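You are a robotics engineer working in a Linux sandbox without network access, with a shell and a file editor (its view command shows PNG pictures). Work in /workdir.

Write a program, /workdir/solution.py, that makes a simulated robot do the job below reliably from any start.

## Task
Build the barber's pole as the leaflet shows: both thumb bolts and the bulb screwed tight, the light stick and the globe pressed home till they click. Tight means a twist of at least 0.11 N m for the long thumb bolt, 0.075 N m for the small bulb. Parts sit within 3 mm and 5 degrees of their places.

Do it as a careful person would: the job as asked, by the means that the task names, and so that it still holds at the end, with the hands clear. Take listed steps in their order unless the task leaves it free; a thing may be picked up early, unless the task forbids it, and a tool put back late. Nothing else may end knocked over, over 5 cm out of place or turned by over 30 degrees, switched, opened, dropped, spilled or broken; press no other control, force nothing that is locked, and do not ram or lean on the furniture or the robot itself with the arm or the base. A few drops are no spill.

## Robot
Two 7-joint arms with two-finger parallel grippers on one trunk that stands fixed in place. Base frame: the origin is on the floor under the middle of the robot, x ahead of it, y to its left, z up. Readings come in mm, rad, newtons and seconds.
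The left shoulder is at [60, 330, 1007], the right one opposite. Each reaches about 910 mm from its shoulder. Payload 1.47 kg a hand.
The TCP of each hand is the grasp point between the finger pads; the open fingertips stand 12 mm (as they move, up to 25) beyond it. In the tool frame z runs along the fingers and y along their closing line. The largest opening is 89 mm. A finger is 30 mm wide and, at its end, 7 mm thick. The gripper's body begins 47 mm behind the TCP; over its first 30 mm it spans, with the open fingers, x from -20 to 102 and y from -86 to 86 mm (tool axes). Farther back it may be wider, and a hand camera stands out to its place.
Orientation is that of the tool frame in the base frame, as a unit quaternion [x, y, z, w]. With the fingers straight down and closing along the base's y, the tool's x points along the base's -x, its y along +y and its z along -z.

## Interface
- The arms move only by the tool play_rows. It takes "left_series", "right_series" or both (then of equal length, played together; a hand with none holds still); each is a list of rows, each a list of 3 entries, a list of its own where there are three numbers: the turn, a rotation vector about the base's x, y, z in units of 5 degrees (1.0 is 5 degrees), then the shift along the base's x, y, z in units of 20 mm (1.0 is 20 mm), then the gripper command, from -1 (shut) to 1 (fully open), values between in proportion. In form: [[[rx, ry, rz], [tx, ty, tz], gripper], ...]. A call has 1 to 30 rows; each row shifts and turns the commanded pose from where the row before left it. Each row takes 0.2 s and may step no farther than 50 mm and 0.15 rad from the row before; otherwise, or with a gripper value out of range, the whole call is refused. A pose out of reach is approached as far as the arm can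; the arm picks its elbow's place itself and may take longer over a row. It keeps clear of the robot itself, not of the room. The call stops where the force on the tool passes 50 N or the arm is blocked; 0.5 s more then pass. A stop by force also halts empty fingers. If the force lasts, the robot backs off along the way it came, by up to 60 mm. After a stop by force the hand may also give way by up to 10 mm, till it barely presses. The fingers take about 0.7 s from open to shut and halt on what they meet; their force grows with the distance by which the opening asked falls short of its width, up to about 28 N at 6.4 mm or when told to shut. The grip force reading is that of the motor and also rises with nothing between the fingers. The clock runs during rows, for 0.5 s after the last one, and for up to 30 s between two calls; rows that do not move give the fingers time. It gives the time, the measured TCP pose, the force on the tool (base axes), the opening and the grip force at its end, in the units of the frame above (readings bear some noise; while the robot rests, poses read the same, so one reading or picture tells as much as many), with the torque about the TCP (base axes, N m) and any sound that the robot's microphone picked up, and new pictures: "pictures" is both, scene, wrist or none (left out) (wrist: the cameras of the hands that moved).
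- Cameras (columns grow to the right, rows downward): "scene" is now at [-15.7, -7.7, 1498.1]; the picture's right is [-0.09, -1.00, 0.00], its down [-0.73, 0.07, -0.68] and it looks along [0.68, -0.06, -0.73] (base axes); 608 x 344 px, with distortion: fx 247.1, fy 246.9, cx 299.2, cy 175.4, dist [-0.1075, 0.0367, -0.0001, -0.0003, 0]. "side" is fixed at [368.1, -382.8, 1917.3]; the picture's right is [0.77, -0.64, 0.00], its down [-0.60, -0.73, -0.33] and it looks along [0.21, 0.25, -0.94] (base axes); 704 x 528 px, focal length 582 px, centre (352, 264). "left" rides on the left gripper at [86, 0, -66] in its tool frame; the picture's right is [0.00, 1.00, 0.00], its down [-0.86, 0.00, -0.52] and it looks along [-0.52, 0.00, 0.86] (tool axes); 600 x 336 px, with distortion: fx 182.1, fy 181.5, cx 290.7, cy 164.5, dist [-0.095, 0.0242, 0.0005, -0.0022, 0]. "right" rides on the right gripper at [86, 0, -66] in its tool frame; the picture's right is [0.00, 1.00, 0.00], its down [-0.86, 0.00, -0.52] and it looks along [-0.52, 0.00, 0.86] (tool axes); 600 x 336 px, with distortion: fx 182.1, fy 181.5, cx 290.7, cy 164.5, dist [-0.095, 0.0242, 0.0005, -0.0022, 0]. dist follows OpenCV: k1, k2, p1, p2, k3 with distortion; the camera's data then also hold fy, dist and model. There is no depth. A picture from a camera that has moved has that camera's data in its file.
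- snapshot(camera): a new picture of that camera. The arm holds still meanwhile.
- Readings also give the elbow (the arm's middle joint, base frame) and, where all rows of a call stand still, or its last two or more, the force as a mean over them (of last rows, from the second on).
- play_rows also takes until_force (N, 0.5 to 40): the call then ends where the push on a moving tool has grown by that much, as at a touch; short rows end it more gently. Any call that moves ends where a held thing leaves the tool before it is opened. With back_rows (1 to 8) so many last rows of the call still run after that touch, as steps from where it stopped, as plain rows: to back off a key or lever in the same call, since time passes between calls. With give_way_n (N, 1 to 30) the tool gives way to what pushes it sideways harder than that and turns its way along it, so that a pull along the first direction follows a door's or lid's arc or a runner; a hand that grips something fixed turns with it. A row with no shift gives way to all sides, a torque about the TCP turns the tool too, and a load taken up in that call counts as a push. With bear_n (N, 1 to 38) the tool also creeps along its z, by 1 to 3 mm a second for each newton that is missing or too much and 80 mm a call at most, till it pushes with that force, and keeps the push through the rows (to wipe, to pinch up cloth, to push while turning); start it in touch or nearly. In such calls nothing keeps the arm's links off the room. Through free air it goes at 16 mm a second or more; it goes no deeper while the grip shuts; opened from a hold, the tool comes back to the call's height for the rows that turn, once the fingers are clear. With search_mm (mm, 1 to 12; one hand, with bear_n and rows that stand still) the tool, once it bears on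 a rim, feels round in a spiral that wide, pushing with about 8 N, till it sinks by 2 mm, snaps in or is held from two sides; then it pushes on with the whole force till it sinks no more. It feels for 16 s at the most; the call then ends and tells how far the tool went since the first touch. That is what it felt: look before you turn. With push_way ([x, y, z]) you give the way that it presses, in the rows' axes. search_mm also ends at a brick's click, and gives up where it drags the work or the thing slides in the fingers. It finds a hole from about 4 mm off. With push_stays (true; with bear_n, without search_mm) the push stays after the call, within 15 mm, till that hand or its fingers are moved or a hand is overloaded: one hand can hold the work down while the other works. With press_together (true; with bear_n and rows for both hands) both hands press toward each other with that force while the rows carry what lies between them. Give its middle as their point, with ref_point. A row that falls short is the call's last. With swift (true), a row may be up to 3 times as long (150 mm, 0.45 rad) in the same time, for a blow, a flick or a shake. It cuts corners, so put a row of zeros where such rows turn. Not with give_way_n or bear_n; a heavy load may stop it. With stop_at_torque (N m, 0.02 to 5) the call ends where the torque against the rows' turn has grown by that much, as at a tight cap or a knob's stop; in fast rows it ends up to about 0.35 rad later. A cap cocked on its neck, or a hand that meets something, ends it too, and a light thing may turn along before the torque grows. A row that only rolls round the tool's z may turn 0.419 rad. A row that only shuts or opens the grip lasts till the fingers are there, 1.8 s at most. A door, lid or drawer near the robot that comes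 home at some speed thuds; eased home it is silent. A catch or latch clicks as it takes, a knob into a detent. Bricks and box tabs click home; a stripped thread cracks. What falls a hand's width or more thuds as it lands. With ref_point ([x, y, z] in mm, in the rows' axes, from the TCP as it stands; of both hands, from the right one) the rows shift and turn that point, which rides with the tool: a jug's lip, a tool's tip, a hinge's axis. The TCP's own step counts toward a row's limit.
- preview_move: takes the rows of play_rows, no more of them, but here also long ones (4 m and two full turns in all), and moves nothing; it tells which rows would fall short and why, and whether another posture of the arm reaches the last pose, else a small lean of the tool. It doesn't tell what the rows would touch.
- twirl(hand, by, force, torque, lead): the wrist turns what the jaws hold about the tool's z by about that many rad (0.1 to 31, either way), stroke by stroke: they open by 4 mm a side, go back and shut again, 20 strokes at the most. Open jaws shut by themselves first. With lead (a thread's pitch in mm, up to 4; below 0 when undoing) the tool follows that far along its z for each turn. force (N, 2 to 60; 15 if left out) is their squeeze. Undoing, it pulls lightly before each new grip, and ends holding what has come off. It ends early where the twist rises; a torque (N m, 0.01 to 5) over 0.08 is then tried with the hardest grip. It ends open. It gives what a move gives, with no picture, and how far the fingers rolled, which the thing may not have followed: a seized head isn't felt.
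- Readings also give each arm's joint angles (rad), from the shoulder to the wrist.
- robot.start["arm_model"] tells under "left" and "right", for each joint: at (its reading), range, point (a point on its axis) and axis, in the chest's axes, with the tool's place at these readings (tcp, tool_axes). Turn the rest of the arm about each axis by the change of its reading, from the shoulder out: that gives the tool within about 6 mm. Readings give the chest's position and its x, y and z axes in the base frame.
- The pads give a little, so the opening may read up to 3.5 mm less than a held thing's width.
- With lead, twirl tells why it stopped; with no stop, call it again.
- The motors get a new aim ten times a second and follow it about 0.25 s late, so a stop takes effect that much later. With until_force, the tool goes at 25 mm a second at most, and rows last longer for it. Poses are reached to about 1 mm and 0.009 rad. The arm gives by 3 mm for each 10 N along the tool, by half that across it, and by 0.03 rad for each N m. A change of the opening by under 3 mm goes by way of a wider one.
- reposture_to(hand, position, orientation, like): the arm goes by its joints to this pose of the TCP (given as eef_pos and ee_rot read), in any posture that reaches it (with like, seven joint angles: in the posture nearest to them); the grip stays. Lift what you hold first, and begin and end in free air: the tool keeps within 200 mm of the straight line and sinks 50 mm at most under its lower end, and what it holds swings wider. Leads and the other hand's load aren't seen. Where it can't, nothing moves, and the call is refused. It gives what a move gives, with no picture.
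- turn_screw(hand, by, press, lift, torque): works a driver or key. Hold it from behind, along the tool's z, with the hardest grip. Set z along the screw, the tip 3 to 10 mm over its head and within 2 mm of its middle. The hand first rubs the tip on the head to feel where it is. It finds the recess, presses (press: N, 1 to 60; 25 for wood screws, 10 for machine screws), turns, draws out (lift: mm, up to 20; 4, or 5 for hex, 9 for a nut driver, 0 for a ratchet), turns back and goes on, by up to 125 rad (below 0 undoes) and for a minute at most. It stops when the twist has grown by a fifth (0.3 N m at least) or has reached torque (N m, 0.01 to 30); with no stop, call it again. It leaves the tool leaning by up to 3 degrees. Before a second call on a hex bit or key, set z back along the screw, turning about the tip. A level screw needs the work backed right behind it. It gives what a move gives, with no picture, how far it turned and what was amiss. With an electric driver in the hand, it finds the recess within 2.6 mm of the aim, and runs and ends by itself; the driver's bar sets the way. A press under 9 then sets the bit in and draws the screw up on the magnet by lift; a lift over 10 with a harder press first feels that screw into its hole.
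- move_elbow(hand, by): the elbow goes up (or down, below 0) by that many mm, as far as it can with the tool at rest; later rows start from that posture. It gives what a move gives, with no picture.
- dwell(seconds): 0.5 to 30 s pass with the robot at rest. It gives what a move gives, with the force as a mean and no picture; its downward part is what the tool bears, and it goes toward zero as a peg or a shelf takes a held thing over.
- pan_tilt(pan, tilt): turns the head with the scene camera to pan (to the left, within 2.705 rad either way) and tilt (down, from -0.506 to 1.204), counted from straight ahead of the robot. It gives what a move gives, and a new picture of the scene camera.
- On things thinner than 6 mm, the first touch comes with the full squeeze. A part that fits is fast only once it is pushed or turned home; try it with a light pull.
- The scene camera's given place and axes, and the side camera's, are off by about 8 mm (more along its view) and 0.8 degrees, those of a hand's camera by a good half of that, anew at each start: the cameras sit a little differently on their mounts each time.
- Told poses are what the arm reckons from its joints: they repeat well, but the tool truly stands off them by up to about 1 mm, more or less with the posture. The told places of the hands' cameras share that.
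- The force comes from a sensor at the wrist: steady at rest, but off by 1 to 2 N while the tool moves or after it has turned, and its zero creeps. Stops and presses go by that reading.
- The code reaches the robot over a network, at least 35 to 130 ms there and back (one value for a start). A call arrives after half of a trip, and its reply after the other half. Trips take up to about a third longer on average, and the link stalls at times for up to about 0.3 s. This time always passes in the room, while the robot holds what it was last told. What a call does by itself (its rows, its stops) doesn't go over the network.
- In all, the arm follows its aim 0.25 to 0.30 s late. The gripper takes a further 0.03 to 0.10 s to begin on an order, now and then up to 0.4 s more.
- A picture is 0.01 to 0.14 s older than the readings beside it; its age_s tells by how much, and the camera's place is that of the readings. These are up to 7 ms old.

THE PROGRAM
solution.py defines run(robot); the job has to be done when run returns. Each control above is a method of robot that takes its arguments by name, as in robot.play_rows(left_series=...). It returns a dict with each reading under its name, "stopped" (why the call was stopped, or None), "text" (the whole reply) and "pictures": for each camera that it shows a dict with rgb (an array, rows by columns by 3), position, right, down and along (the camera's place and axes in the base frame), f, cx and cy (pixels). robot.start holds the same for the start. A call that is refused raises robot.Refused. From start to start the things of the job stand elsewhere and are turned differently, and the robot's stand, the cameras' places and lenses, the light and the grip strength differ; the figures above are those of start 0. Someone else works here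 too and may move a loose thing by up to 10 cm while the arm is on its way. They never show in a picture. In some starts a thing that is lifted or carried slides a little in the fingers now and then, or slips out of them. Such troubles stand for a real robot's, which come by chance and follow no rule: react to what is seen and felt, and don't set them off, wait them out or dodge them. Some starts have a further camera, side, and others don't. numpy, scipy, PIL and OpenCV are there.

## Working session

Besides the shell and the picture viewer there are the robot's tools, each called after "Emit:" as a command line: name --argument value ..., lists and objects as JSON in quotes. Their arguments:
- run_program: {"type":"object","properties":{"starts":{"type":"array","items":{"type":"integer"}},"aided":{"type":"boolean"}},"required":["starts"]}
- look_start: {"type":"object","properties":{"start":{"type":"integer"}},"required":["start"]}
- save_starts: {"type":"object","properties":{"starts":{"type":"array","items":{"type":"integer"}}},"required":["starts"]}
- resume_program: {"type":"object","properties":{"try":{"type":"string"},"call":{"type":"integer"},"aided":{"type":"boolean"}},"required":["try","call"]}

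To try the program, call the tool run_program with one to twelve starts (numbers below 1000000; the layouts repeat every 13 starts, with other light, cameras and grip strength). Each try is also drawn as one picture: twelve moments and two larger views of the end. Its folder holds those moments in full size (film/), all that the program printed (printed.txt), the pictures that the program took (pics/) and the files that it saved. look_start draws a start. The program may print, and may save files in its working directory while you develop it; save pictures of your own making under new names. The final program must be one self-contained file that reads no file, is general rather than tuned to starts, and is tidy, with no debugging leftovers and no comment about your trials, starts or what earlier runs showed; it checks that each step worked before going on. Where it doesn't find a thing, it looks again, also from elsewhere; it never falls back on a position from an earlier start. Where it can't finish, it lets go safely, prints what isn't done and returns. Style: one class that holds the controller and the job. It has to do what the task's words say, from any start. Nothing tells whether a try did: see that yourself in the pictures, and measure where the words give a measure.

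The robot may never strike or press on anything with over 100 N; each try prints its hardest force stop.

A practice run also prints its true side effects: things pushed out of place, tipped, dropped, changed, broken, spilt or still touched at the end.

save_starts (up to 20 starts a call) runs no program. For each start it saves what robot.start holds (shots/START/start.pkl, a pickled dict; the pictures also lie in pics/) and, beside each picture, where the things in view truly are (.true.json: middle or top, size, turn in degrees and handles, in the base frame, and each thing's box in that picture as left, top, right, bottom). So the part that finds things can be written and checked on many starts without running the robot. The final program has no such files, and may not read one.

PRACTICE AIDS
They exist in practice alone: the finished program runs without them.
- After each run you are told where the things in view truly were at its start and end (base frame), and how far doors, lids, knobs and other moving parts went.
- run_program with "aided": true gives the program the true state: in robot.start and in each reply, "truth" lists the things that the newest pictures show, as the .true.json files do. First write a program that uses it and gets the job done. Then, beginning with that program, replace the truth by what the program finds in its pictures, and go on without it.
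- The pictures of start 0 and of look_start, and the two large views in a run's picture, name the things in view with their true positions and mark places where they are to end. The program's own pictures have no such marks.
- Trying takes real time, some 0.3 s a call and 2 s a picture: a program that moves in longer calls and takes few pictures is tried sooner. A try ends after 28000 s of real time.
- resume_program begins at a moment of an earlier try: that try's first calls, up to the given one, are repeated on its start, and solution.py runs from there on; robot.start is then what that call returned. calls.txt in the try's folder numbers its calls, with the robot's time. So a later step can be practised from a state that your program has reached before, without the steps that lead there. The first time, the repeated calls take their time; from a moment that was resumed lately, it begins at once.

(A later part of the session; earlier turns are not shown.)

View /workdir/v/a.png

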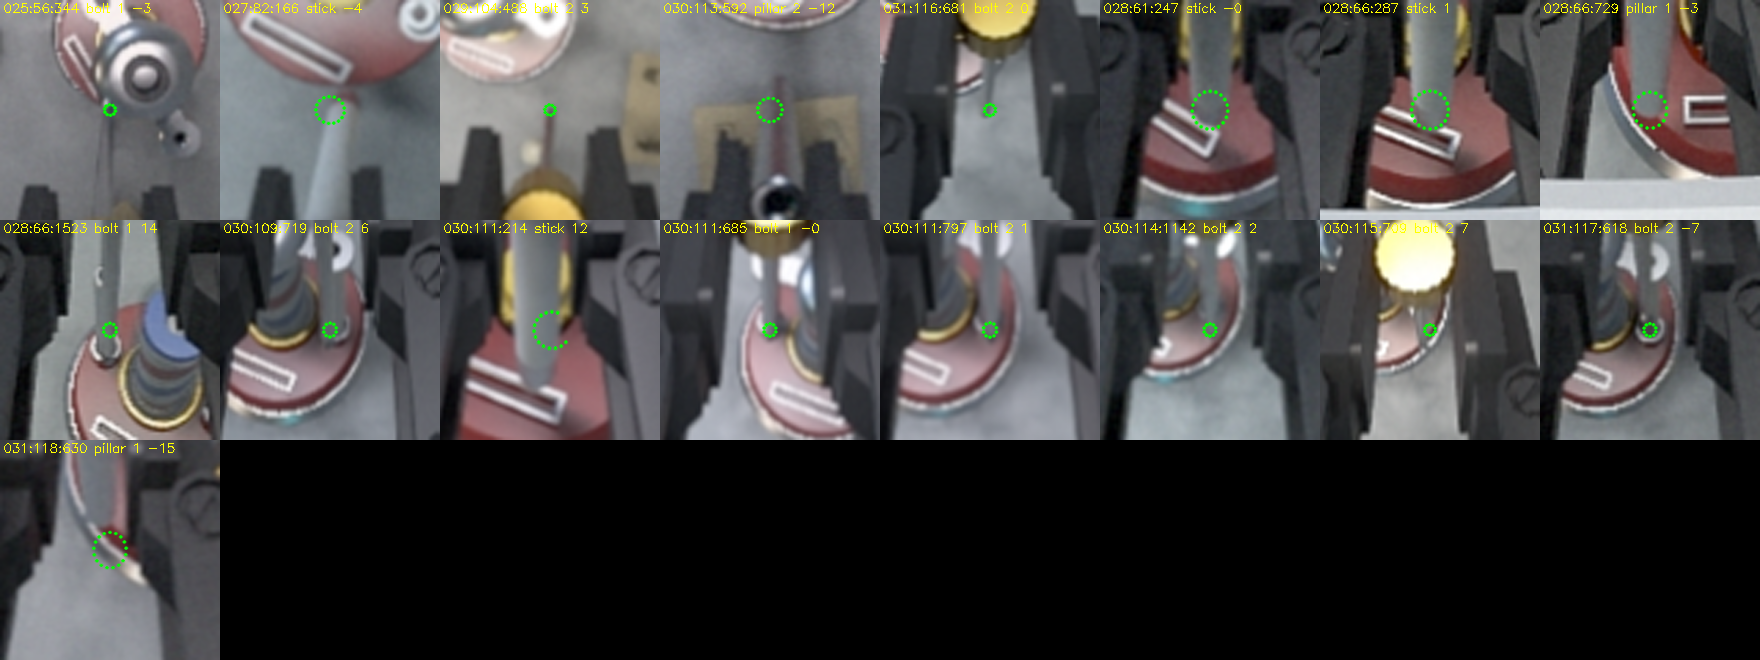

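```bash
cd /workdir; ls; wc -l m/*.py dev.py; cat m/00_head.py m/01_shapes.py m/02_util.py
```

```text
crop.py
dev.py
dr.py
e.py
e1.py
e10.py
e2.py
e3.py
e4.py
e5.py
e6.py
e7.py
e8.py
e9.py
ed.py
ex.pkl
ex1.py
ex2.py
ex3.py
ex_base.py
exl.py
ft.py
fv.py
geo.py
hold.pkl
j1.py
j2.py
j3.py
j4.py
j5.py
j6.py
j7.py
j8.py
j9.py
kin.py
lay.py
lg.sh
ll.sh
m
m_023
m_029
mkex.py
mkh.py
mkhold.py
mont.py
mounts.pkl
nv.py
o0
o0.txt
o1
o1.txt
off.py
pics
recm.py
runs
rv.py
shots
sl.py
solution.py
src
st.py
start0
t.py
t1.py
t10.py
t11.py
t12.py
t13.py
t14.py
t15.py
t16.pkl
t16.py
t16b.py
t17.py
t18.py
t19.py
t19b.py
t2.py
t20.pkl
t20.py
t21.py
t22.py
t23.py
t23_0.pkl
t23_1.pkl
t24.py
t25.py
t26.py
t27.py
t28.py
t29.py
t3.py
t30.py
t4.py
t5.py
t6.py
t7.py
t8.py
t9.py
v
z2.py
z3.py
z4.py
zoom.py
   26 m/00_head.py
   75 m/01_shapes.py
  213 m/02_util.py
  240 m/10_motion.py
  133 m/30_edges.py
  205 m/40_survey.py
  585 m/50_job.py
   90 dev.py
 1567 total
"""Build the barber's pole: find the parts with the hand cameras, then fit them by sight and feel.

Lengths are in mm and angles in degrees, but for joint angles. A pose is a pair (place, axes).
"""
from collections import namedtuple
from contextlib import suppress
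from functools import cache, partial
from itertools import islice, product
from types import SimpleNamespace

import cv2
import numpy as np
from scipy.optimize import least_squares
from scipy.spatial.distance import cdist
from scipy.spatial.transform import Rotation

HANDS = ('left', 'right')
X, Y, UP = np.eye(3)
ROUGH_TABLE_HEIGHT = 740.0
TABLE_BEFORE_BASE = 195.0
CAMERA_IN_TOOL = np.array([86.0, 0.0, -66.0])
FULLY_OPEN = 89.0
CELL = 2.0

# Least and greatest joint angles: the elbow stays up, clear of the furniture, and the wrist doesn't flip.
SAFE_JOINTS = (-3, -1, -0.3, 0.72, -2.2, -3, -3), (3, 3, 0.3, 3.2, 2.2, 3, 3)

# Shapes are lists of solids (kind, x, y, bottom, top, a, b), in mm from the middle of a thing's foot,
# with x toward its back. A box has half sides a and b; the others are round, with radius a and bore b.
SHAPES = {
    'base': [('rod', 0, 0, 10, 36, 62, 0), ('rod', 0, 0, 37, 39.5, 22.4, 0), ('rod', 0, 0, 43, 58, 10.9, 8),
             ('rod', 0, 45, 36, 58, 10.9, 8), ('rod', 0, -45, 36, 58, 10.9, 8),
             ('box', -45, 0, 36, 44, 6, 29.2), ('box', -45, 0, 36, 44, 2.8, 25.8)],
    'rack': [('box', 0, 0, 0, 9, 52, 97.5), ('rod', 33, 78, 9, 69, 6.5, 0), ('rod', 33, 26, 9, 69, 6.5, 0),
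             ('rod', 33, -26, 9, 40, 11, 0), ('rod', 33, -78, 9, 40, 11, 0), ('rod', -31, -78, 9, 39, 11, 0),
             ('rod', -31, -18, 9, 21, 10.3, 6.6), ('box', -33, 58, 9, 19, 4.5, 28.8)],
    'leaflet': [('box', 158, 0, -1, 0, 150, 210), ('rod', 52, -160.5, 0, 0.1, 33.5, 13)],
    'ring': [('rod', 0, 0, 0, 5, 19.4, 11.2), ('rod', 0, 0, 5, 20, 15.7, 10.9)],
    'stick': [('rod', 0, 0, 0, 124, 6.9, 0), ('rod', 0, 0, 127.8, 128, 5.55, 0)],
    'drum': [('rod', 0, 0, 0, 118, 18.8, 16.5)],
    'bush': [('rod', 0, 0, 0, 6, 16.4, 7.5), ('rod', 0, 0, 6, 16, 18.7, 7.4)],
    'tube': [('glass', 0, 0, 0, 150, 24.6, 0)],
    'collar': [('rod', 0, 0, 0, 18, 28.8, 26.3)],
    'pillar': [('steel', 0, 0, 0, 142, 6.5, 4.15)],
    'crown': [('rod', 0, 0, 0, 14, 28.8, 0), ('rod', 0, 0, 24, 38, 11.5, 7.1),
              ('rod', 0, 45, 0, 14.5, 11.6, 4.2), ('rod', 0, -45, 0, 14.5, 11.6, 4.2)],
    'bolt': [('rod', 0, 0, 0, 155, 3, 0), ('rod', 0, 0, 155, 173, 9, 0)],
    'bulb': [('rod', 0, 0, 0, 14, 6, 0), ('ball', 0, 0, 13.5, 41, 10.8, 0), ('rod', 0, 0, 41, 42.5, 8, 0)],
    'globe': [('rod', 0, 0, 0, 12, 15.8, 0), ('ball', 0, 0, 9, 65, 28.1, 0)],
    'plate': [('box', 0, 0, 0, 34, 1.7, 25)],
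}

# Where the rack keeps its parts.
RACKED = {'stick': (-31, -78, 9), 'pillar 1': (33, -78, 9), 'pillar 2': (33, -26, 9),
          'bolt 1': (33, 26, 9), 'bolt 2': (33, 78, 9), 'plate': (-33, 58, 9)}

# The tilts at which a fallen part may lie, where that is not only on its side.
FALLEN = {'ring': (104, 180), 'bush': (90, 180), 'crown': (), 'bolt': (87.4,), 'globe': (81.5, 102, 122.5, 144, 161, 180)}
REVERSIBLE = ('drum', 'tube', 'collar', 'pillar')

# A circle (radius, height) on each loose thing, and its colour against the table: log red, blue and brightness.
TINTS = {'base': (33, 36, 0.62, 0, -0.6), 'rack': (12, 9, 0.11, -0.23, 0.1), 'collar': (27.7, 14, 0.12, -0.38, -0.1),
         'drum': (17.7, 118, 0.03, 0, 0.2), 'ring': (13.5, 18, 0.15, -0.68, 0.2), 'bush': (13, 16, -0.3, 0.45, -0.3),
         'crown': (19, 22, 0, 0.02, -0.15), 'globe': (12, 40, 0.02, 0, 0.5), 'tube': (8, 75, -0.05, 0, -0.15),
         'bulb': (4, 32, 0.06, -0.13, 0.5)}
FALLEN_TINTS = {'bolt': (4, 164, 0.16, -0.65, 0), 'bulb': (3, 7, 0.16, -0.55, -0.1), 'globe': (14, 3, 0.12, -0.42, 0),
                'ring': TINTS['ring'], 'bush': TINTS['bush'], 'collar': TINTS['collar']}

# The leaflet's steps in their order.
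# width, opening: of the fingers on the part and around it; hold: where they take it, above its foot;
# low: the lowest that they may come on it; lean: of the tool, if there is a choice;
# seat: where the part's foot comes to rest, in the base's axes; mouth: the height at which it first meets the pole;
# slack: within this of its seat nothing can catch it; fall: how far it slides by itself, where fingers can't follow.
Step = namedtuple('Step', 'width opening hold low lean seat mouth slack fall', defaults=[0])
STEPS = {
    'ring': Step(33, 52, 13, 5, 30, (0, 0, 43), 58, 7),
    'stick': Step(14, 30, 117, 0, 30, (0, 0, 43), 63, 9),
    'drum': Step(38, 52, 104, 0, 30, (0, 0, 48), 171, 7),
    'bush': Step(38, 52, 11, 6, 30, (0, 0, 160), 171, 3),
    'tube': Step(50, 66, 135, 0, 30, (0, 0, 36), 176, 1.5),
    'collar': Step(59, 75, 9, 3, 65, (0, 0, 36), 186, 8, 31),
    'pillar 1': Step(14, 28, 134, 0, 30, (0, 45, 44), 58, 7),
    'pillar 2': Step(14, 28, 134, 0, 30, (0, -45, 44), 58, 7),
    'crown': Step(23, 62, 31, 25, 30, (0, 0, 180), 186, 2.5),
    'bolt 1': Step(20, 34, 160, 0, 30, (0, 45, 43), 195, 8, 17),
    'bolt 2': Step(20, 34, 160, 0, 30, (0, -45, 43), 195, 8, 17),
    'bulb': Step(22, 40, 30, 19, 30, (0, 0, 210), 218, 4),
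    'globe': Step(56, 74, 37, 0, 30, (0, 0, 204), 248, 8),
    'plate': Step(50, 66, 26, 11, 60, (-45, 0, 36), 44, 4),
}
FROM_THE_SIDE = ('collar', 'plate')
TURNED = ('crown', 'plate')
CLICKING = ('stick', 'globe')

# How well the edges of a lost or a seated part must match, where they are fainter or more easily mistaken than most.
FOUND_SCORE = {'bulb': 0.32, 'plate': 0.58}
SEATED_SCORE = {'crown': 0.27, 'tube': 0.27, 'plate': 0.44}

# turns, sink: from resting to tight; tips: the fingertips' height on the part; tight: N m.
Thread = namedtuple('Thread', 'turns sink tips tight')
THREADS = {'bolt 1': Thread(4, 4, 161, 0.11), 'bolt 2': Thread(4, 4, 161, 0.11), 'bulb': Thread(2, 5, 19, 0.075)}


def turn(axis, degrees):
    return Rotation.from_rotvec(np.radians(degrees) * np.asarray(axis, float)).as_matrix()


def tool_axes(yaw, lean):
    """Fingers down and leaning toward the heading yaw, with the camera on that side."""
    return turn(UP, yaw) @ turn(Y, -lean) @ np.diag([1.0, -1.0, -1.0])


def heading(way):
    return float(np.degrees(np.arctan2(way[1], way[0])))


def wrap(degrees, period=360):
    return (degrees + period / 2) % period - period / 2


def norm(vectors):
    return np.linalg.norm(vectors, axis=-1)


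def fingertip(gap):
    """How far the fingertips stand beyond the TCP at this opening."""
    return np.sqrt(55 ** 2 - (gap / 2 - 9) ** 2) - 30


def shifted(pose, step):
    """A pose (place, axes) after a shift in mm and a turn in degrees, both in its own axes."""
    place, axes = pose
    return place + axes @ step[:3], axes @ turn(step[3:], 1)


def moved(pose, way):
    return pose[0] + way, pose[1]


def raised(pose, z):
    return moved(pose, max(0.0, z - pose[0][2]) * UP)


def chain(frame, pose):
    """A pose given in a frame, as a pose in the room."""
    return frame[0] + frame[1] @ pose[0], frame[1] @ pose[1]


def relative(frame, pose):
    """A pose in the room, as seen from a frame."""
    return (pose[0] - frame[0]) @ frame[1], frame[1].T @ pose[1]


def grid(**spans):
    """All steps within the given (reach, pitch) along x, y, z and about them (a, b, c)."""
    values = [np.arange(-spans[k][0], spans[k][0] + 1e-6, spans[k][1]) if k in spans else [0.0] for k in 'xyzabc']
    return np.array(list(product(*values)))


def flat_steps(axes, steps):
    """Steps given in the room's axes, as steps in these axes."""
    return np.hstack([steps[:, :3] @ axes, steps[:, 3:] @ axes])


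def displaced(shape, x, y, z):
    return [(kind, u + x, v + y, bottom + z, top + z, a, b) for kind, u, v, bottom, top, a, b in shape]


def upright(pose):
    return pose[1][2, 2] > 0.99


def kind_of(name):
    return name.split()[0]


def shape_of(name, x=0, y=0, z=0):
    return displaced(SHAPES[kind_of(name)], x, y, z)


def height_of(name):
    return max(solid[4] for solid in shape_of(name))


def radius_of(name):
    return max(norm((x, y)) + max(a, b) for _, x, y, _, _, a, b in shape_of(name))


def sides_of(name):
    return (0, 180) if name == 'plate' else range(0, 360, 10)


def tilts_of(name):
    return FALLEN.get(kind_of(name), (90,))


def resting(shape, axes):
    """The stance (height of its origin, axes) of a shape that rests on the table."""
    rise, tipped = axes[2, 2], norm(axes[:2, 2])
    return max(np.hypot(a * tipped, (top - bottom) / 2 * rise) - (top + bottom) / 2 * rise if kind == 'ball'
               else a * tipped - min(top * rise, bottom * rise) for kind, _, _, bottom, top, a, _ in shape), axes


def posts(shape, pose):
    """Upright cylinders (x, y, top, radius) that cover a shape."""
    place, axes = pose
    tipped = norm(axes[:2, 2])
    rows = []
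    for kind, x, y, bottom, top, a, b in shape:
        if kind == 'box':
            line = np.linspace((x, y + a - b, top), (x, y - a + b, top), 7)
        else:
            line = np.linspace((x, y, top), (x, y, bottom), 1 + round(tipped * (top - bottom) / 8))
        rows += [(*(place + axes @ point + a * tipped * UP), a) for point in line]
    return rows


@cache
def gripper_balls(gap):
    """Balls (x, y, z, radius) in the tool's axes that cover the fingers, their links, the body and the camera."""
    y, tip = gap / 2, fingertip(gap)
    bars = [((x, y + 3.5, tip - 3.5, 3.5), (x, y + 5.5, tip - 36, 5.5)) for x in (-11, 0, 11)]
    for x in (-8, 8):
        knuckle = (x, y + 28, tip - 63, 12)
        bars += [((x, y + 11, tip - 46, 10), knuckle), (knuckle, (x, 40, -95, 13))]
    bars += [((0, 15, -67, 20), (0, 25, -90, 22)), ((0, 15, -115, 38), (0, 0, -150, 42)),
             ((0, 0, -150, 44), (0, 0, -270, 48)), ((86, 0, -74, 17), (86, 25, -74, 17)),
             ((86, 10, -80, 20), (35, 10, -140, 22)), ((21, 0, -53, 7.5), (21, 25, -53, 7.5)),
             ((-42, 0, -94, 15), (-42, 30, -94, 15)), ((-33, 15, -105, 22), (-33, 15, -150, 22))]
    balls = np.vstack([np.linspace(*bar, 6) for bar in bars])
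    return np.vstack([balls, balls * (1, -1, 1, 1)])


def solid_edges(solid, eye, pitch):
    """Points and directions along the rims and flanks of one solid, pitch rad apart as seen from eye."""
    kind, x, y, bottom, top, a, b = solid
    middle = np.array([x, y, 0.0])

    def line(start, end, least=1):
        near, far = norm(start - eye), norm(end - eye)
        count = int(np.clip(norm((start - eye) / near - (end - eye) / far) / pitch, least, 24))
        share = (np.arange(count)[:, None] + 0.5) / count
        share = share * near / (share * near + (1 - share) * far)
        return start + share * (end - start), np.tile((end - start) / norm(end - start), (count, 1))

    def loop(centre, u, v):
        count = int(np.clip(2 * np.pi * norm(u) / norm(centre - eye) / pitch, 10, 60))
        angle = np.linspace(0, 2 * np.pi, count, endpoint=False)[:, None]
        return centre + np.cos(angle) * u + np.sin(angle) * v, (np.cos(angle) * v - np.sin(angle) * u) / norm(u)

    if kind == 'box':
        corners = middle + np.array([(a, b, top), (-a, b, top), (-a, -b, top), (a, -b, top)])
        tall = top - bottom > 20
        edges = [line(corners[k - 1], corners[k], 1 if tall else 10) for k in range(4)]
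        face = corners[(corners[:, 0] > x) == (eye[0] > x)]
        feet = face - (top - bottom) * UP
        return edges + [line(*feet), *map(line, face, feet)] if tall else edges
    if kind == 'ball':
        centre, size = middle + UP * (bottom + top) / 2, np.array([a, a, (top - bottom) / 2])
        sight = (eye - centre) / size
        u, v = np.linalg.svd(sight[None])[2][1:] * np.sqrt(max(1 - 1 / (sight @ sight), 0.01))
        return [loop(centre + size * sight / (sight @ sight), size * u, size * v)]
    edges = [loop(middle + z * UP, r * X, r * Y) for z, r in ((top, a), (top, b), (bottom, a)) if r]
    away = norm((eye - middle)[:2])
    if away > 1.2 * a and top - bottom > 8:
        gleam = [22] if kind == 'steel' and abs(eye[2] - (bottom + top) / 2) < away else []
        for side, angle in product((-1, 1), [np.degrees(np.arccos(a / away))] + gleam):
            flank = middle + a * turn(UP, heading(eye - middle) + side * angle) @ X
            edges.append(line(flank + bottom * UP, flank + top * UP))
    return edges


def outline(shape, eye, behind=(), pitch=0.01):
    """The edges of a shape that eye can see, all in the shape's axes. The solids in behind only hide edges."""
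    points, ways = map(np.vstack, zip(*(edge for solid in shape for edge in solid_edges(solid, eye, pitch))))
    sight = eye - points
    sight[np.abs(sight) < 1e-3] = 1e-3
    seen = np.ones(len(points), bool)
    for kind, x, y, bottom, top, a, b in [*shape, *behind]:
        if kind == 'box':
            corners = np.array([[(x - a, y - b, bottom)], [(x + a, y + b, top)]]) + [[[0.3]], [[-0.3]]]
            enters, leaves = np.sort((corners - points) / sight, axis=0).clip(0, 1)
            seen &= enters.max(1) >= leaves.min(1)
        if kind in ('glass', 'box'):
            continue
        inset = (0.3 * (top - bottom), 0.1 * a) if kind == 'ball' else (0.5, 0.3)
        span = np.sort((np.array([[bottom + inset[0]], [top - inset[0]]]) - points[:, 2]) / sight[:, 2], axis=0)
        span = span.clip(0, 1)
        flat = points[:, :2] - (x, y)
        nearest = np.clip(-(flat * sight[:, :2]).sum(1) / (norm(sight[:, :2]) ** 2 + 1e-9), *span)
        off_axis = norm(flat + np.array([nearest, *span])[..., None] * sight[:, :2])
        seen &= (span[1] <= span[0]) | (off_axis[0] > a - inset[1]) | (off_axis.max(0) < b)
    return points[seen], ways[seen]


def grain(image, sharpen=1):
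    """The edges of an image as vectors of the doubled angle, 1 long at most."""
    du, dv = (cv2.Scharr(image, -1, *way, scale=1 / 32) for way in ((1, 0), (0, 1)))
    uu, vv, uv = (np.einsum('ijk,ijk->ij', *pair) for pair in ((du, du), (dv, dv), (du, dv)))
    power = np.sqrt((uu + vv) * cv2.dilate(uu + vv, np.ones((sharpen, sharpen))))
    return np.dstack([uu - vv, 2 * uv]) / (power + 0.02 ** 2)[..., None]


def doubled(normals):
    u, v = normals[..., 0], normals[..., 1]
    return np.stack([u * u - v * v, 2 * u * v], -1)


def sample(image, pixels, mode=cv2.INTER_LINEAR):
    """The image at a table of pixels; zero outside it."""
    return cv2.remap(image, pixels.astype(np.float32), None, mode)


class PoleBuilder:
```

```bash
cd /workdir; cat m/10_motion.py; cat dev.py
```

```text
    """The controller and the job.

    LookupError means that a thing is not where it was thought to be, and the step begins anew.
    RuntimeError means that the job can't go on.
    """

    def __init__(self, robot):
        self.robot = robot
        self.now = robot.start
        self.arms = {hand: self.read_arm(hand) for hand in HANDS}
        self.mount = {hand: np.zeros(6) for hand in HANDS}
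        self.jaws = {hand: FULLY_OPEN for hand in HANDS}
        self.hand = HANDS[0]
        self.table = ROUGH_TABLE_HEIGHT
        self.things = {}
        self.clutter = []
        self.first_chart = None
        self.fitted = {}
        self.tightened = []
        self.held = None
        self.sounds = ''

    # ---------------------------------------------------------------- reach and room

    def read_arm(self, hand):
        model = {key: np.array(value, float) for key, value in self.now['arm_model'][hand].items()}
        chest = np.array(self.now['chest position']), np.array(self.now['chest axes']).T
        points = chest[0] + model['point'] @ chest[1].T
        low, high = (model['range'] + (0.03, -0.03)).T.clip(*SAFE_JOINTS)
        return SimpleNamespace(at=model['at'], points=points, axes=model['axis'] @ chest[1].T, shoulder=points[0],
                               low=low, high=high, tool=self.tool(hand))

    def kinematics(self, hand, joints):
        """The tool's pose at these joint angles, and a point on each joint's axis with that axis."""
        arm = self.arms[hand]
        frame, lines = (np.zeros(3), np.eye(3)), []
        turns = Rotation.from_rotvec(arm.axes * (joints - arm.at)[:, None]).as_matrix()
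        for point, axis, swing in zip(arm.points, arm.axes, turns):
            lines.append(chain(frame, (point, axis)))
            frame = chain(frame, (point - swing @ point, swing))
        return chain(frame, arm.tool), np.array(lines)

    def posture(self, hand, pose, bend=0.6):
        """Joint angles that reach this pose, or None; with the wrist bent to the side of bend if it can be."""
        joints = self.solve(hand, pose, bend)
        return self.solve(hand, pose, -bend) if joints is None else joints

    def solve(self, hand, pose, bend):
        """Work toward a pose from a posture with the elbow up and the wrist bent by this much."""
        arm = self.arms[hand]
        bearing, roll = arm.axes[0][2] * np.radians([self.bearing(hand, pose[0]), self.wrist_roll(hand, pose)])
        joints = np.array([bearing, 0.2, 0, 1.8, 0, bend, -roll])
        for _ in range(40):
            joints = joints.clip(arm.low, arm.high)
            (place, axes), lines = self.kinematics(hand, joints)
            miss = np.r_[(pose[0] - place) / 300, Rotation.from_matrix(pose[1] @ axes.T).as_rotvec()]
            if norm(miss) < 0.002:
                return joints
            effect = np.hstack([np.cross(lines[:, 1], place - lines[:, 0]) / 300, lines[:, 1]]).T
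            ease = np.array([1, 1, 0.005, 1, 1, 1, 1])
            for _ in range(2):
                step = ease * (effect.T @ np.linalg.solve(effect * ease @ effect.T + 1e-5 * np.eye(6), miss))
                ease = ease * ((joints + step).clip(arm.low, arm.high) != joints)
            joints = joints + step * min(1, 0.3 / (np.abs(step).max() + 1e-9))
        return None

    def reaches(self, hand, *poses):
        return all(self.posture(hand, pose) is not None for pose in poses)

    def aloft(self, pose, z):
        """A pose raised to height z, and leaned outward as far as it takes to be reached there."""
        place, axes = raised(pose, z)
        hinge = turn(UP, self.bearing(self.hand, place)) @ Y
        poses = [(place, turn(hinge, -lean) @ axes) for lean in range(0, 90, 10)]
        return next((pose for pose in poses if self.reaches(self.hand, pose)), poses[0])

    def bearing(self, hand, place):
        return heading(place - self.arms[hand].shoulder)

    def distance(self, hand, place):
        return norm((place - self.arms[hand].shoulder)[:2])

    def wrist_roll(self, hand, pose):
        """How far the tool is turned from having its camera on the side away from the shoulder."""
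        return wrap(heading(pose[1][:, 1]) + 90 - self.bearing(hand, pose[0]))

    def wrist_room(self, hand, pose):
        """How far the wrist is from over the shoulder; the less, the more the elbow sticks out behind."""
        return self.distance(hand, pose[0] - 270 * pose[1][:, 2])

    def nearest_hand(self, place):
        return min(HANDS, key=lambda hand: self.distance(hand, place))

    def pole(self):
        """The shape of the pole as far as it is built."""
        return SHAPES['base'] + [solid for name, seat in self.fitted.items() for solid in shape_of(name, *seat)]

    def obstacles(self, but=None):
        rows = [row for name, pose in self.things.items() if name != but
                for row in posts(self.pole() if name == 'base' else shape_of(name), pose)]
        return np.array(rows + self.clutter).reshape(-1, 4)

    def clearance(self, pose, gap, obstacles):
        """The least distance from the gripper to the obstacles; below 0 also where it would touch the table."""
        balls = gripper_balls(gap)
        centres = pose[0] + balls[:, :3] @ pose[1].T
        if (centres[:, 2] - balls[:, 3]).min() < self.table + 1:
            return -1.0
        aside = cdist(centres[:, :2], obstacles[:, :2]) - obstacles[:, 3]
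        above = centres[:, 2:] - obstacles[:, 2]
        apart = np.where((aside > 0) & (above > 0), np.hypot(aside, above), np.maximum(aside, above))
        return (apart - balls[:, 3:]).min()

    def floor(self, pose, balls, obstacles, margin=18):
        """The least height of the TCP at which these balls, in the tool's axes, pass over everything."""
        centres = balls[:, :3] @ pose[1].T
        aside = norm((pose[0] + centres)[:, None, :2] - obstacles[:, :2]) - obstacles[:, 3] - balls[:, 3:]
        tops = np.where(aside < margin, obstacles[:, 2] + margin, self.table).max(1)
        return (tops + balls[:, 3] - centres[:, 2]).max()

    def headroom(self, start, end):
        """The top of the highest thing along the way."""
        obstacles = self.obstacles()
        aside = norm(np.linspace(start, end, 20)[:, None, :2] - obstacles[:, :2]).min(0) - obstacles[:, 3]
        return obstacles[aside < 130, 2].max(initial=self.table)

    def cruise_height(self):
        return self.table + max(182, *(solid[4] for solid in self.pole())) + 80

    # ---------------------------------------------------------------- moving

    def call(self, control, **arguments):
        self.now = getattr(self.robot, control)(**arguments)
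        self.sounds += str(self.now.get('heard') or '')
        if self.held and self.gap() < max(self.held.width - 8, 1.2):
            name, self.things[self.held.name] = self.held.name, self.held.stand
            self.held = None
            raise LookupError(f'the {name} slipped from the fingers')

    def tool(self, hand=None):
        hand = hand or self.hand
        return np.array(self.now[f'{hand}_eef_pos']), Rotation.from_quat(self.now[f'{hand}_ee_rot']).as_matrix()

    def load(self):
        """The pose of the held part."""
        return chain(self.tool(), self.held.pose)

    def gap(self):
        return self.now[f'{self.hand}_finger_gap']

    def row(self, way=(0, 0, 0), swing=(0, 0, 0)):
        return [[float(a) / 5 for a in swing], [float(a) / 20 for a in way], 2 * self.jaws[self.hand] / FULLY_OPEN - 1]

    def play(self, rows, **options):
        """Play rows with the working hand. Tells whether they ran to their end."""
        self.call('play_rows', **{f'{self.hand}_series': rows}, **options)
        return not self.now['stopped']

    def shift(self, way, swing=(0, 0, 0), pace=30, **options):
        count = int(np.clip(np.ceil(max(norm(way) / pace, norm(swing) / 7)), 1, 30))
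        return self.play([self.row(np.divide(way, count), np.divide(swing, count))] * count, **options)

    def move(self, pose, **options):
        place, axes = self.tool()
        return self.shift(pose[0] - place, Rotation.from_matrix(pose[1] @ axes.T).as_rotvec(degrees=True), **options)

    def approach(self, pose):
        """Come to a pose among the things, ready to stop at a touch."""
        if not self.move(pose, until_force=10) or norm(self.tool()[0] - pose[0]) > 10:
            self.shift(20 * UP)
            raise LookupError('the way is not free')

    def rise(self, z, **options):
        if z > self.tool()[0][2] + 3:
            self.move(raised(self.tool(), z), **options)

    def grip(self, gap):
        gap = float(min(gap, FULLY_OPEN))
        if gap != self.jaws[self.hand]:
            self.jaws[self.hand] = gap
            self.play([self.row()])

    def reposture(self, pose, joints):
        """Go to a pose by the joints. Tells whether the arm found a way."""
        with suppress(self.robot.Refused):
            self.call('reposture_to', hand=self.hand, position=pose[0].tolist(), like=joints.tolist(),
                      orientation=Rotation.from_matrix(pose[1]).as_quat().tolist())
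            return True
        return False

    def swing_to(self, pose, bend=0.6):
        """Go through free air by the joints, which also brings the elbow back up; in stages or by rows if need be."""
        joints = self.posture(self.hand, pose, bend)
        if joints is None:
            self.move(pose, pace=40)
        elif not self.reposture(pose, joints):
            start = np.r_[self.tool()[0], self.now[f'{self.hand}_joint angles']]
            stages = [((stage[:3], self.kinematics(self.hand, stage[3:])[0][1]), stage[3:])
                      for stage in np.linspace(start, np.r_[pose[0], joints], 5)[1:-1]]
            for stage, like in [*stages, (pose, joints)]:
                if not self.reposture(stage, like):
                    self.move(stage, pace=40)

    def hover(self, pose, z):
        """Come to height z over a pose, with the wrist bent as that pose needs it."""
        below = self.solve(self.hand, pose, -0.6)
        bent_back = below is not None and below[5] < 0 and abs(below[4]) < 1.3
        self.swing_to(self.aloft(pose, z), -0.6 if bent_back else 0.6)

    def park(self):
        self.rise(self.cruise_height())
        self.swing_to((self.arms[self.hand].shoulder + (450, 0, 80), tool_axes(0, 25)))

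    def travel(self, hand, pose):
        """Bring an empty hand over a pose, above all things; the other hand makes room."""
        if hand != self.hand:
            self.park()
            self.hand = hand
        high = max(self.cruise_height(), self.headroom(self.tool()[0], pose[0]) + 40)
        self.rise(high)
        self.hover(pose, high)

    def look(self):
        picture = self.robot.snapshot(camera=self.hand)['pictures'][self.hand]
        return self.prepare(self.hand, picture, self.tool(), self.gap())

    def look_from(self, eye, hand=None, yaw=0, roll=0, lean=None):
        """A list of the view down from this place; empty where the camera can't safely get there."""
        hand = hand or self.nearest_hand(eye)
        lean = min(lean or np.clip((self.distance(hand, eye) - 150) / 13, 12, 36), (self.distance(hand, eye) - 320) / 2.8)
        axes = tool_axes(self.bearing(hand, eye) + yaw, lean)
        pose = eye - axes @ CAMERA_IN_TOOL, axes @ turn(UP, roll)
        if (lean < 5 or self.clearance(pose, FULLY_OPEN, self.obstacles()) < 15
                or not self.reaches(hand, pose, raised(pose, self.cruise_height()))):
            return []
        self.travel(hand, pose)
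        self.grip(FULLY_OPEN)
        if norm(self.tool()[0] - pose[0]) > 5:
            self.move(pose)
        return [self.look()]


import pickle,time,traceback
np.set_printoptions(precision=1,suppress=True,linewidth=200)
NAMES={'base':'pole base','ring':'drive ring','stick':'light stick','drum':'striped drum','bush':'top bush','tube':'clear tube','collar':'brass collar','pillar':'hollow pillar','crown':'pole crown','bolt':'long thumb bolt','bulb':'small bulb','globe':'white globe','plate':'name plate'}
LIMIT=1300; WATCH=False; DROPS=False
class Dev(PoleBuilder):
    def __init__(s,robot):
        s.f=open('log.txt','w'); s.rec=[]; s.n=0; s.notes=[]; s.truth=[]; s.last={}; s.states={}; s.cur=''; s.pecks={}; s.shelf=(999,0)
        super().__init__(robot)
    def log(s,*a): print(f"[{s.n} {s.now['t']:.0f}]",*a,file=s.f,flush=True)
    def tr(s,name,p):
        T=[t for t in s.truth if t['name']==NAMES.get(name.split()[0])]
        if not T: return ''
        t=min(T,key=lambda t:norm(np.array(t['centre'][:2])-p[:2]))
        return f"T{np.r_[t['centre'][:2],t['foot_top_z'][0]]-p} y{t['yaw']+90:.0f} t{t['tilt']}" if t['tilt']<20 else f"C{t['centre']} y{t['yaw']:.0f} t{t['tilt']}"
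    def watch(s,o):
        if 'truth' not in o: return
        s.truth=o['truth']
        for t in s.truth:
            if t['name'] in('hollow pillar','long thumb bolt') or t['name'] not in NAMES.values(): continue
            c=np.array(t['centre']); l=s.last.get(t['name']); s.last[t['name']]=c
            if l is not None and norm(c-l)>2.5 and not (s.held and NAMES[s.held.name.split()[0]]==t['name']): s.log('  MOVED',t['name'],l,c,'tilt',t['tilt'],'tcp',s.tool()[0])
    def call(s,control,**k):
        s.n+=1; held=s.held
        if s.n>LIMIT: raise SystemError('limit')
        try: super().call(control,**k)
        except s.robot.Refused as e: s.log('REFUSED',control,e); raise
        finally:
            o=s.now; h=s.hand; s.watch(o)
            if 'base' in s.things:
                e=relative(s.things['base'],(np.array(o['right_elbow']),np.eye(3)))[0]; s.shelf=min(s.shelf,(int(norm(np.maximum(e-(-527,-466,390),0))),s.n))
            if o.get('heard'): s.log('  HEARD',o['heard'])
            if 'until_force' in k: s.pecks[s.cur]=s.pecks.get(s.cur,0)+1
            s.log('   .',h[0],control[:4],{a:b for a,b in k.items() if a in('until_force','give_way_n')} or '',s.tool()[0],'F',np.array(o[h+'_force']),'Tz',o[h+'_torque'][2],'gap',s.gap(),o[h+'_finger_force'],'j3',o[h+'_joint angles'][2],f"foot {relative(s.things['base'],s.load())[0]} {s.tr(s.held.name,s.load()[0])}" if s.held else '',('STOP' if 'until_force' in k else 'HARD '+o['stopped'][:150]) if o['stopped'] else '')
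    def look(s):
        s.n+=1; o=s.robot.snapshot(camera=s.hand); s.watch(o); p=o['pictures'][s.hand]
        if WATCH:
            if not s.rec: s.robot.pan_tilt(pan=-2.1,tilt=0.7)
            q=s.robot.snapshot(camera='scene'); g=cv2.blur(q['pictures']['scene']['rgb'][185:290,225:420].astype('f4'),(5,5)); g/=g.mean(); s.g0=getattr(s,'g0',g); s.log('WATCH',round(float(abs(g-s.g0).mean()),2))
        s.rec.append(dict(label=f'{s.n} {s.cur}',hand=s.hand,pose=s.tool(),gap=s.gap(),pic=p,truth=s.truth,mount=s.mount[s.hand].copy(),notes=[]))
        return s.prepare(s.hand,p,s.tool(),s.gap())
    def note(s,tag,name,score,pose,shape=None,behind=()):
        s.log(tag,name,f'dz {pose[0][2]-s.seat(name)[0][2]:.1f}' if tag=='seat' else '',f'{score:.2f}',pose[0],'tilt',np.degrees(pose[1][:2,2]),f'yaw {heading(pose[1][:,0]):.1f}',s.tr(name,pose[0]))
        if tag=='examine': s.log('    mid',pose[0]+height_of(name)/2*pose[1][:,2],f'az {heading(pose[1][:,2]):.0f} tilt {np.degrees(np.arccos(min(1,pose[1][2,2]))):.1f}')
        s.rec[-1]['notes'].append((tag,name,score,pose,shape or shape_of(name),behind))
    def scan(s,chart,name,*a):
        t=time.time(); R=super().scan(chart,name,*a); r=R[0]; s.log('scan',name,f'{r[0]:.2f}',r[1][0],r[1][1][:,2],f'yaw {heading(r[1][1][:,0]):.0f}',s.tr(name,r[1][0]),f'2nd {R[1][0]:.2f} {time.time()-t:.1f}s'); return R
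    def fit_mount(s,h,V,*a):
        r=super().fit_mount(h,V,*a); s.log('mount',h,len(V),s.mount[h],r[0],f'{heading(r[1][:,0]):.1f}'); return r
    def save(s,key):
        s.states[key]=(s.n,pickle.dumps({k:getattr(s,k) for k in('mount','jaws','hand','table','things','clutter','fitted','tightened')}))
    def plan(s,name):
        s.cur=name; s.save(name); t=time.time(); r=super().plan(name); s.log('PLAN',name,r.hand,f'lean {np.degrees(np.arccos(-r.put[1][2,2])):.0f}',f"take {heading((s.things[name][1]@r.take[1])[:,2]):.0f} put {heading(r.put[1][:,2]):.0f} {time.time()-t:.1f}s",r.spot and r.spot[0],f'cant {np.degrees((s.things[name][1]@r.take[1])[2,1]):.0f} w{r.width:.0f}'); return r
    def carry(s,goal):
        n=s.held.name; s.rng=getattr(s,'rng',None) or np.random.default_rng(int(abs(s.mount['right'][0])*1e4)); s.dr=getattr(s,'dr',[])
        if DROPS and n not in s.dr and s.rng.random()<DROPS.get(n,DROPS.get(kind_of(n),0)): s.fuse=(999,int(s.rng.uniform(4,14))) if s.rng.random()<.75 else (999,int(s.rng.uniform(14,30)))
        s.dr.append(n); super().carry(goal); s.fuse=0
    fuse=0
    def play(s,rows,**k):
        if s.fuse:
            n=s.held.name; f=min(s.fuse[1],len(rows)-1,int((np.maximum.accumulate(np.cumsum([r[1][2]*20 for r in rows]))<s.fuse[0]).sum())); s.fuse=0; s.jaws[s.hand]=STEPS[n].width+3; s.things[n]=s.held.stand; s.held=None
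            super().play(rows[:f]+[[a,b,s.row()[2]] for a,b,c in rows[f:f+3]]); s.log('DROP',n,f); raise LookupError('d '+n)
        return super().play(rows,**k)
    def fit(s,name):
        s.tries=0
        try: super().fit(name); s.log('RESULT ok',name,s.tries)
        except RuntimeError as e:
            s.log('RESULT',name,repr(e),s.tries)
            if not DROPS or kind_of(name) not in('bolt','bulb','globe','collar','bush'): raise
            print(e); s.set_down()
            if s.held: s.let_go()
    def take(s,name,plan):
        s.tries+=1
        if DROPS and s.tries>5: raise RuntimeError('too many '+name)
        super().take(name,plan)
    def examine(s,name,pose):
        k=len(s.rec); r=super().examine(name,pose)
        if len(s.rec)>k: s.rec[-1]['exam']=(name,pose,len(s.rec)-k,s.table,dict(s.things),dict(s.fitted))
        return r
    def survey(s,*a):
        k=len(s.rec); r=super().survey(*a); s.save('x'); s.rec[-1]['survey']=(s.cur,len(s.rec)-k,s.states['x'][1],r.corners); return r
    def screw(s,name):
        if DROPS and name!='bulb': s.tightened.append(name); return
        s.cur='screw '+name; s.save(s.cur); s.log('SCREW',name); super().screw(name)
def run(robot):
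    b=Dev(robot)
    try: b.run(); print('end',{k:v for k,v in b.pecks.items() if v>12})
    except Exception as e: traceback.print_exc(file=b.f); print('FAILED',b.cur,repr(e)[:150])
    b.log('shelf',b.shelf); b.f.close(); pickle.dump(b.rec,open('rec.pkl','wb')); pickle.dump(b.states,open('states.pkl','wb'))
```

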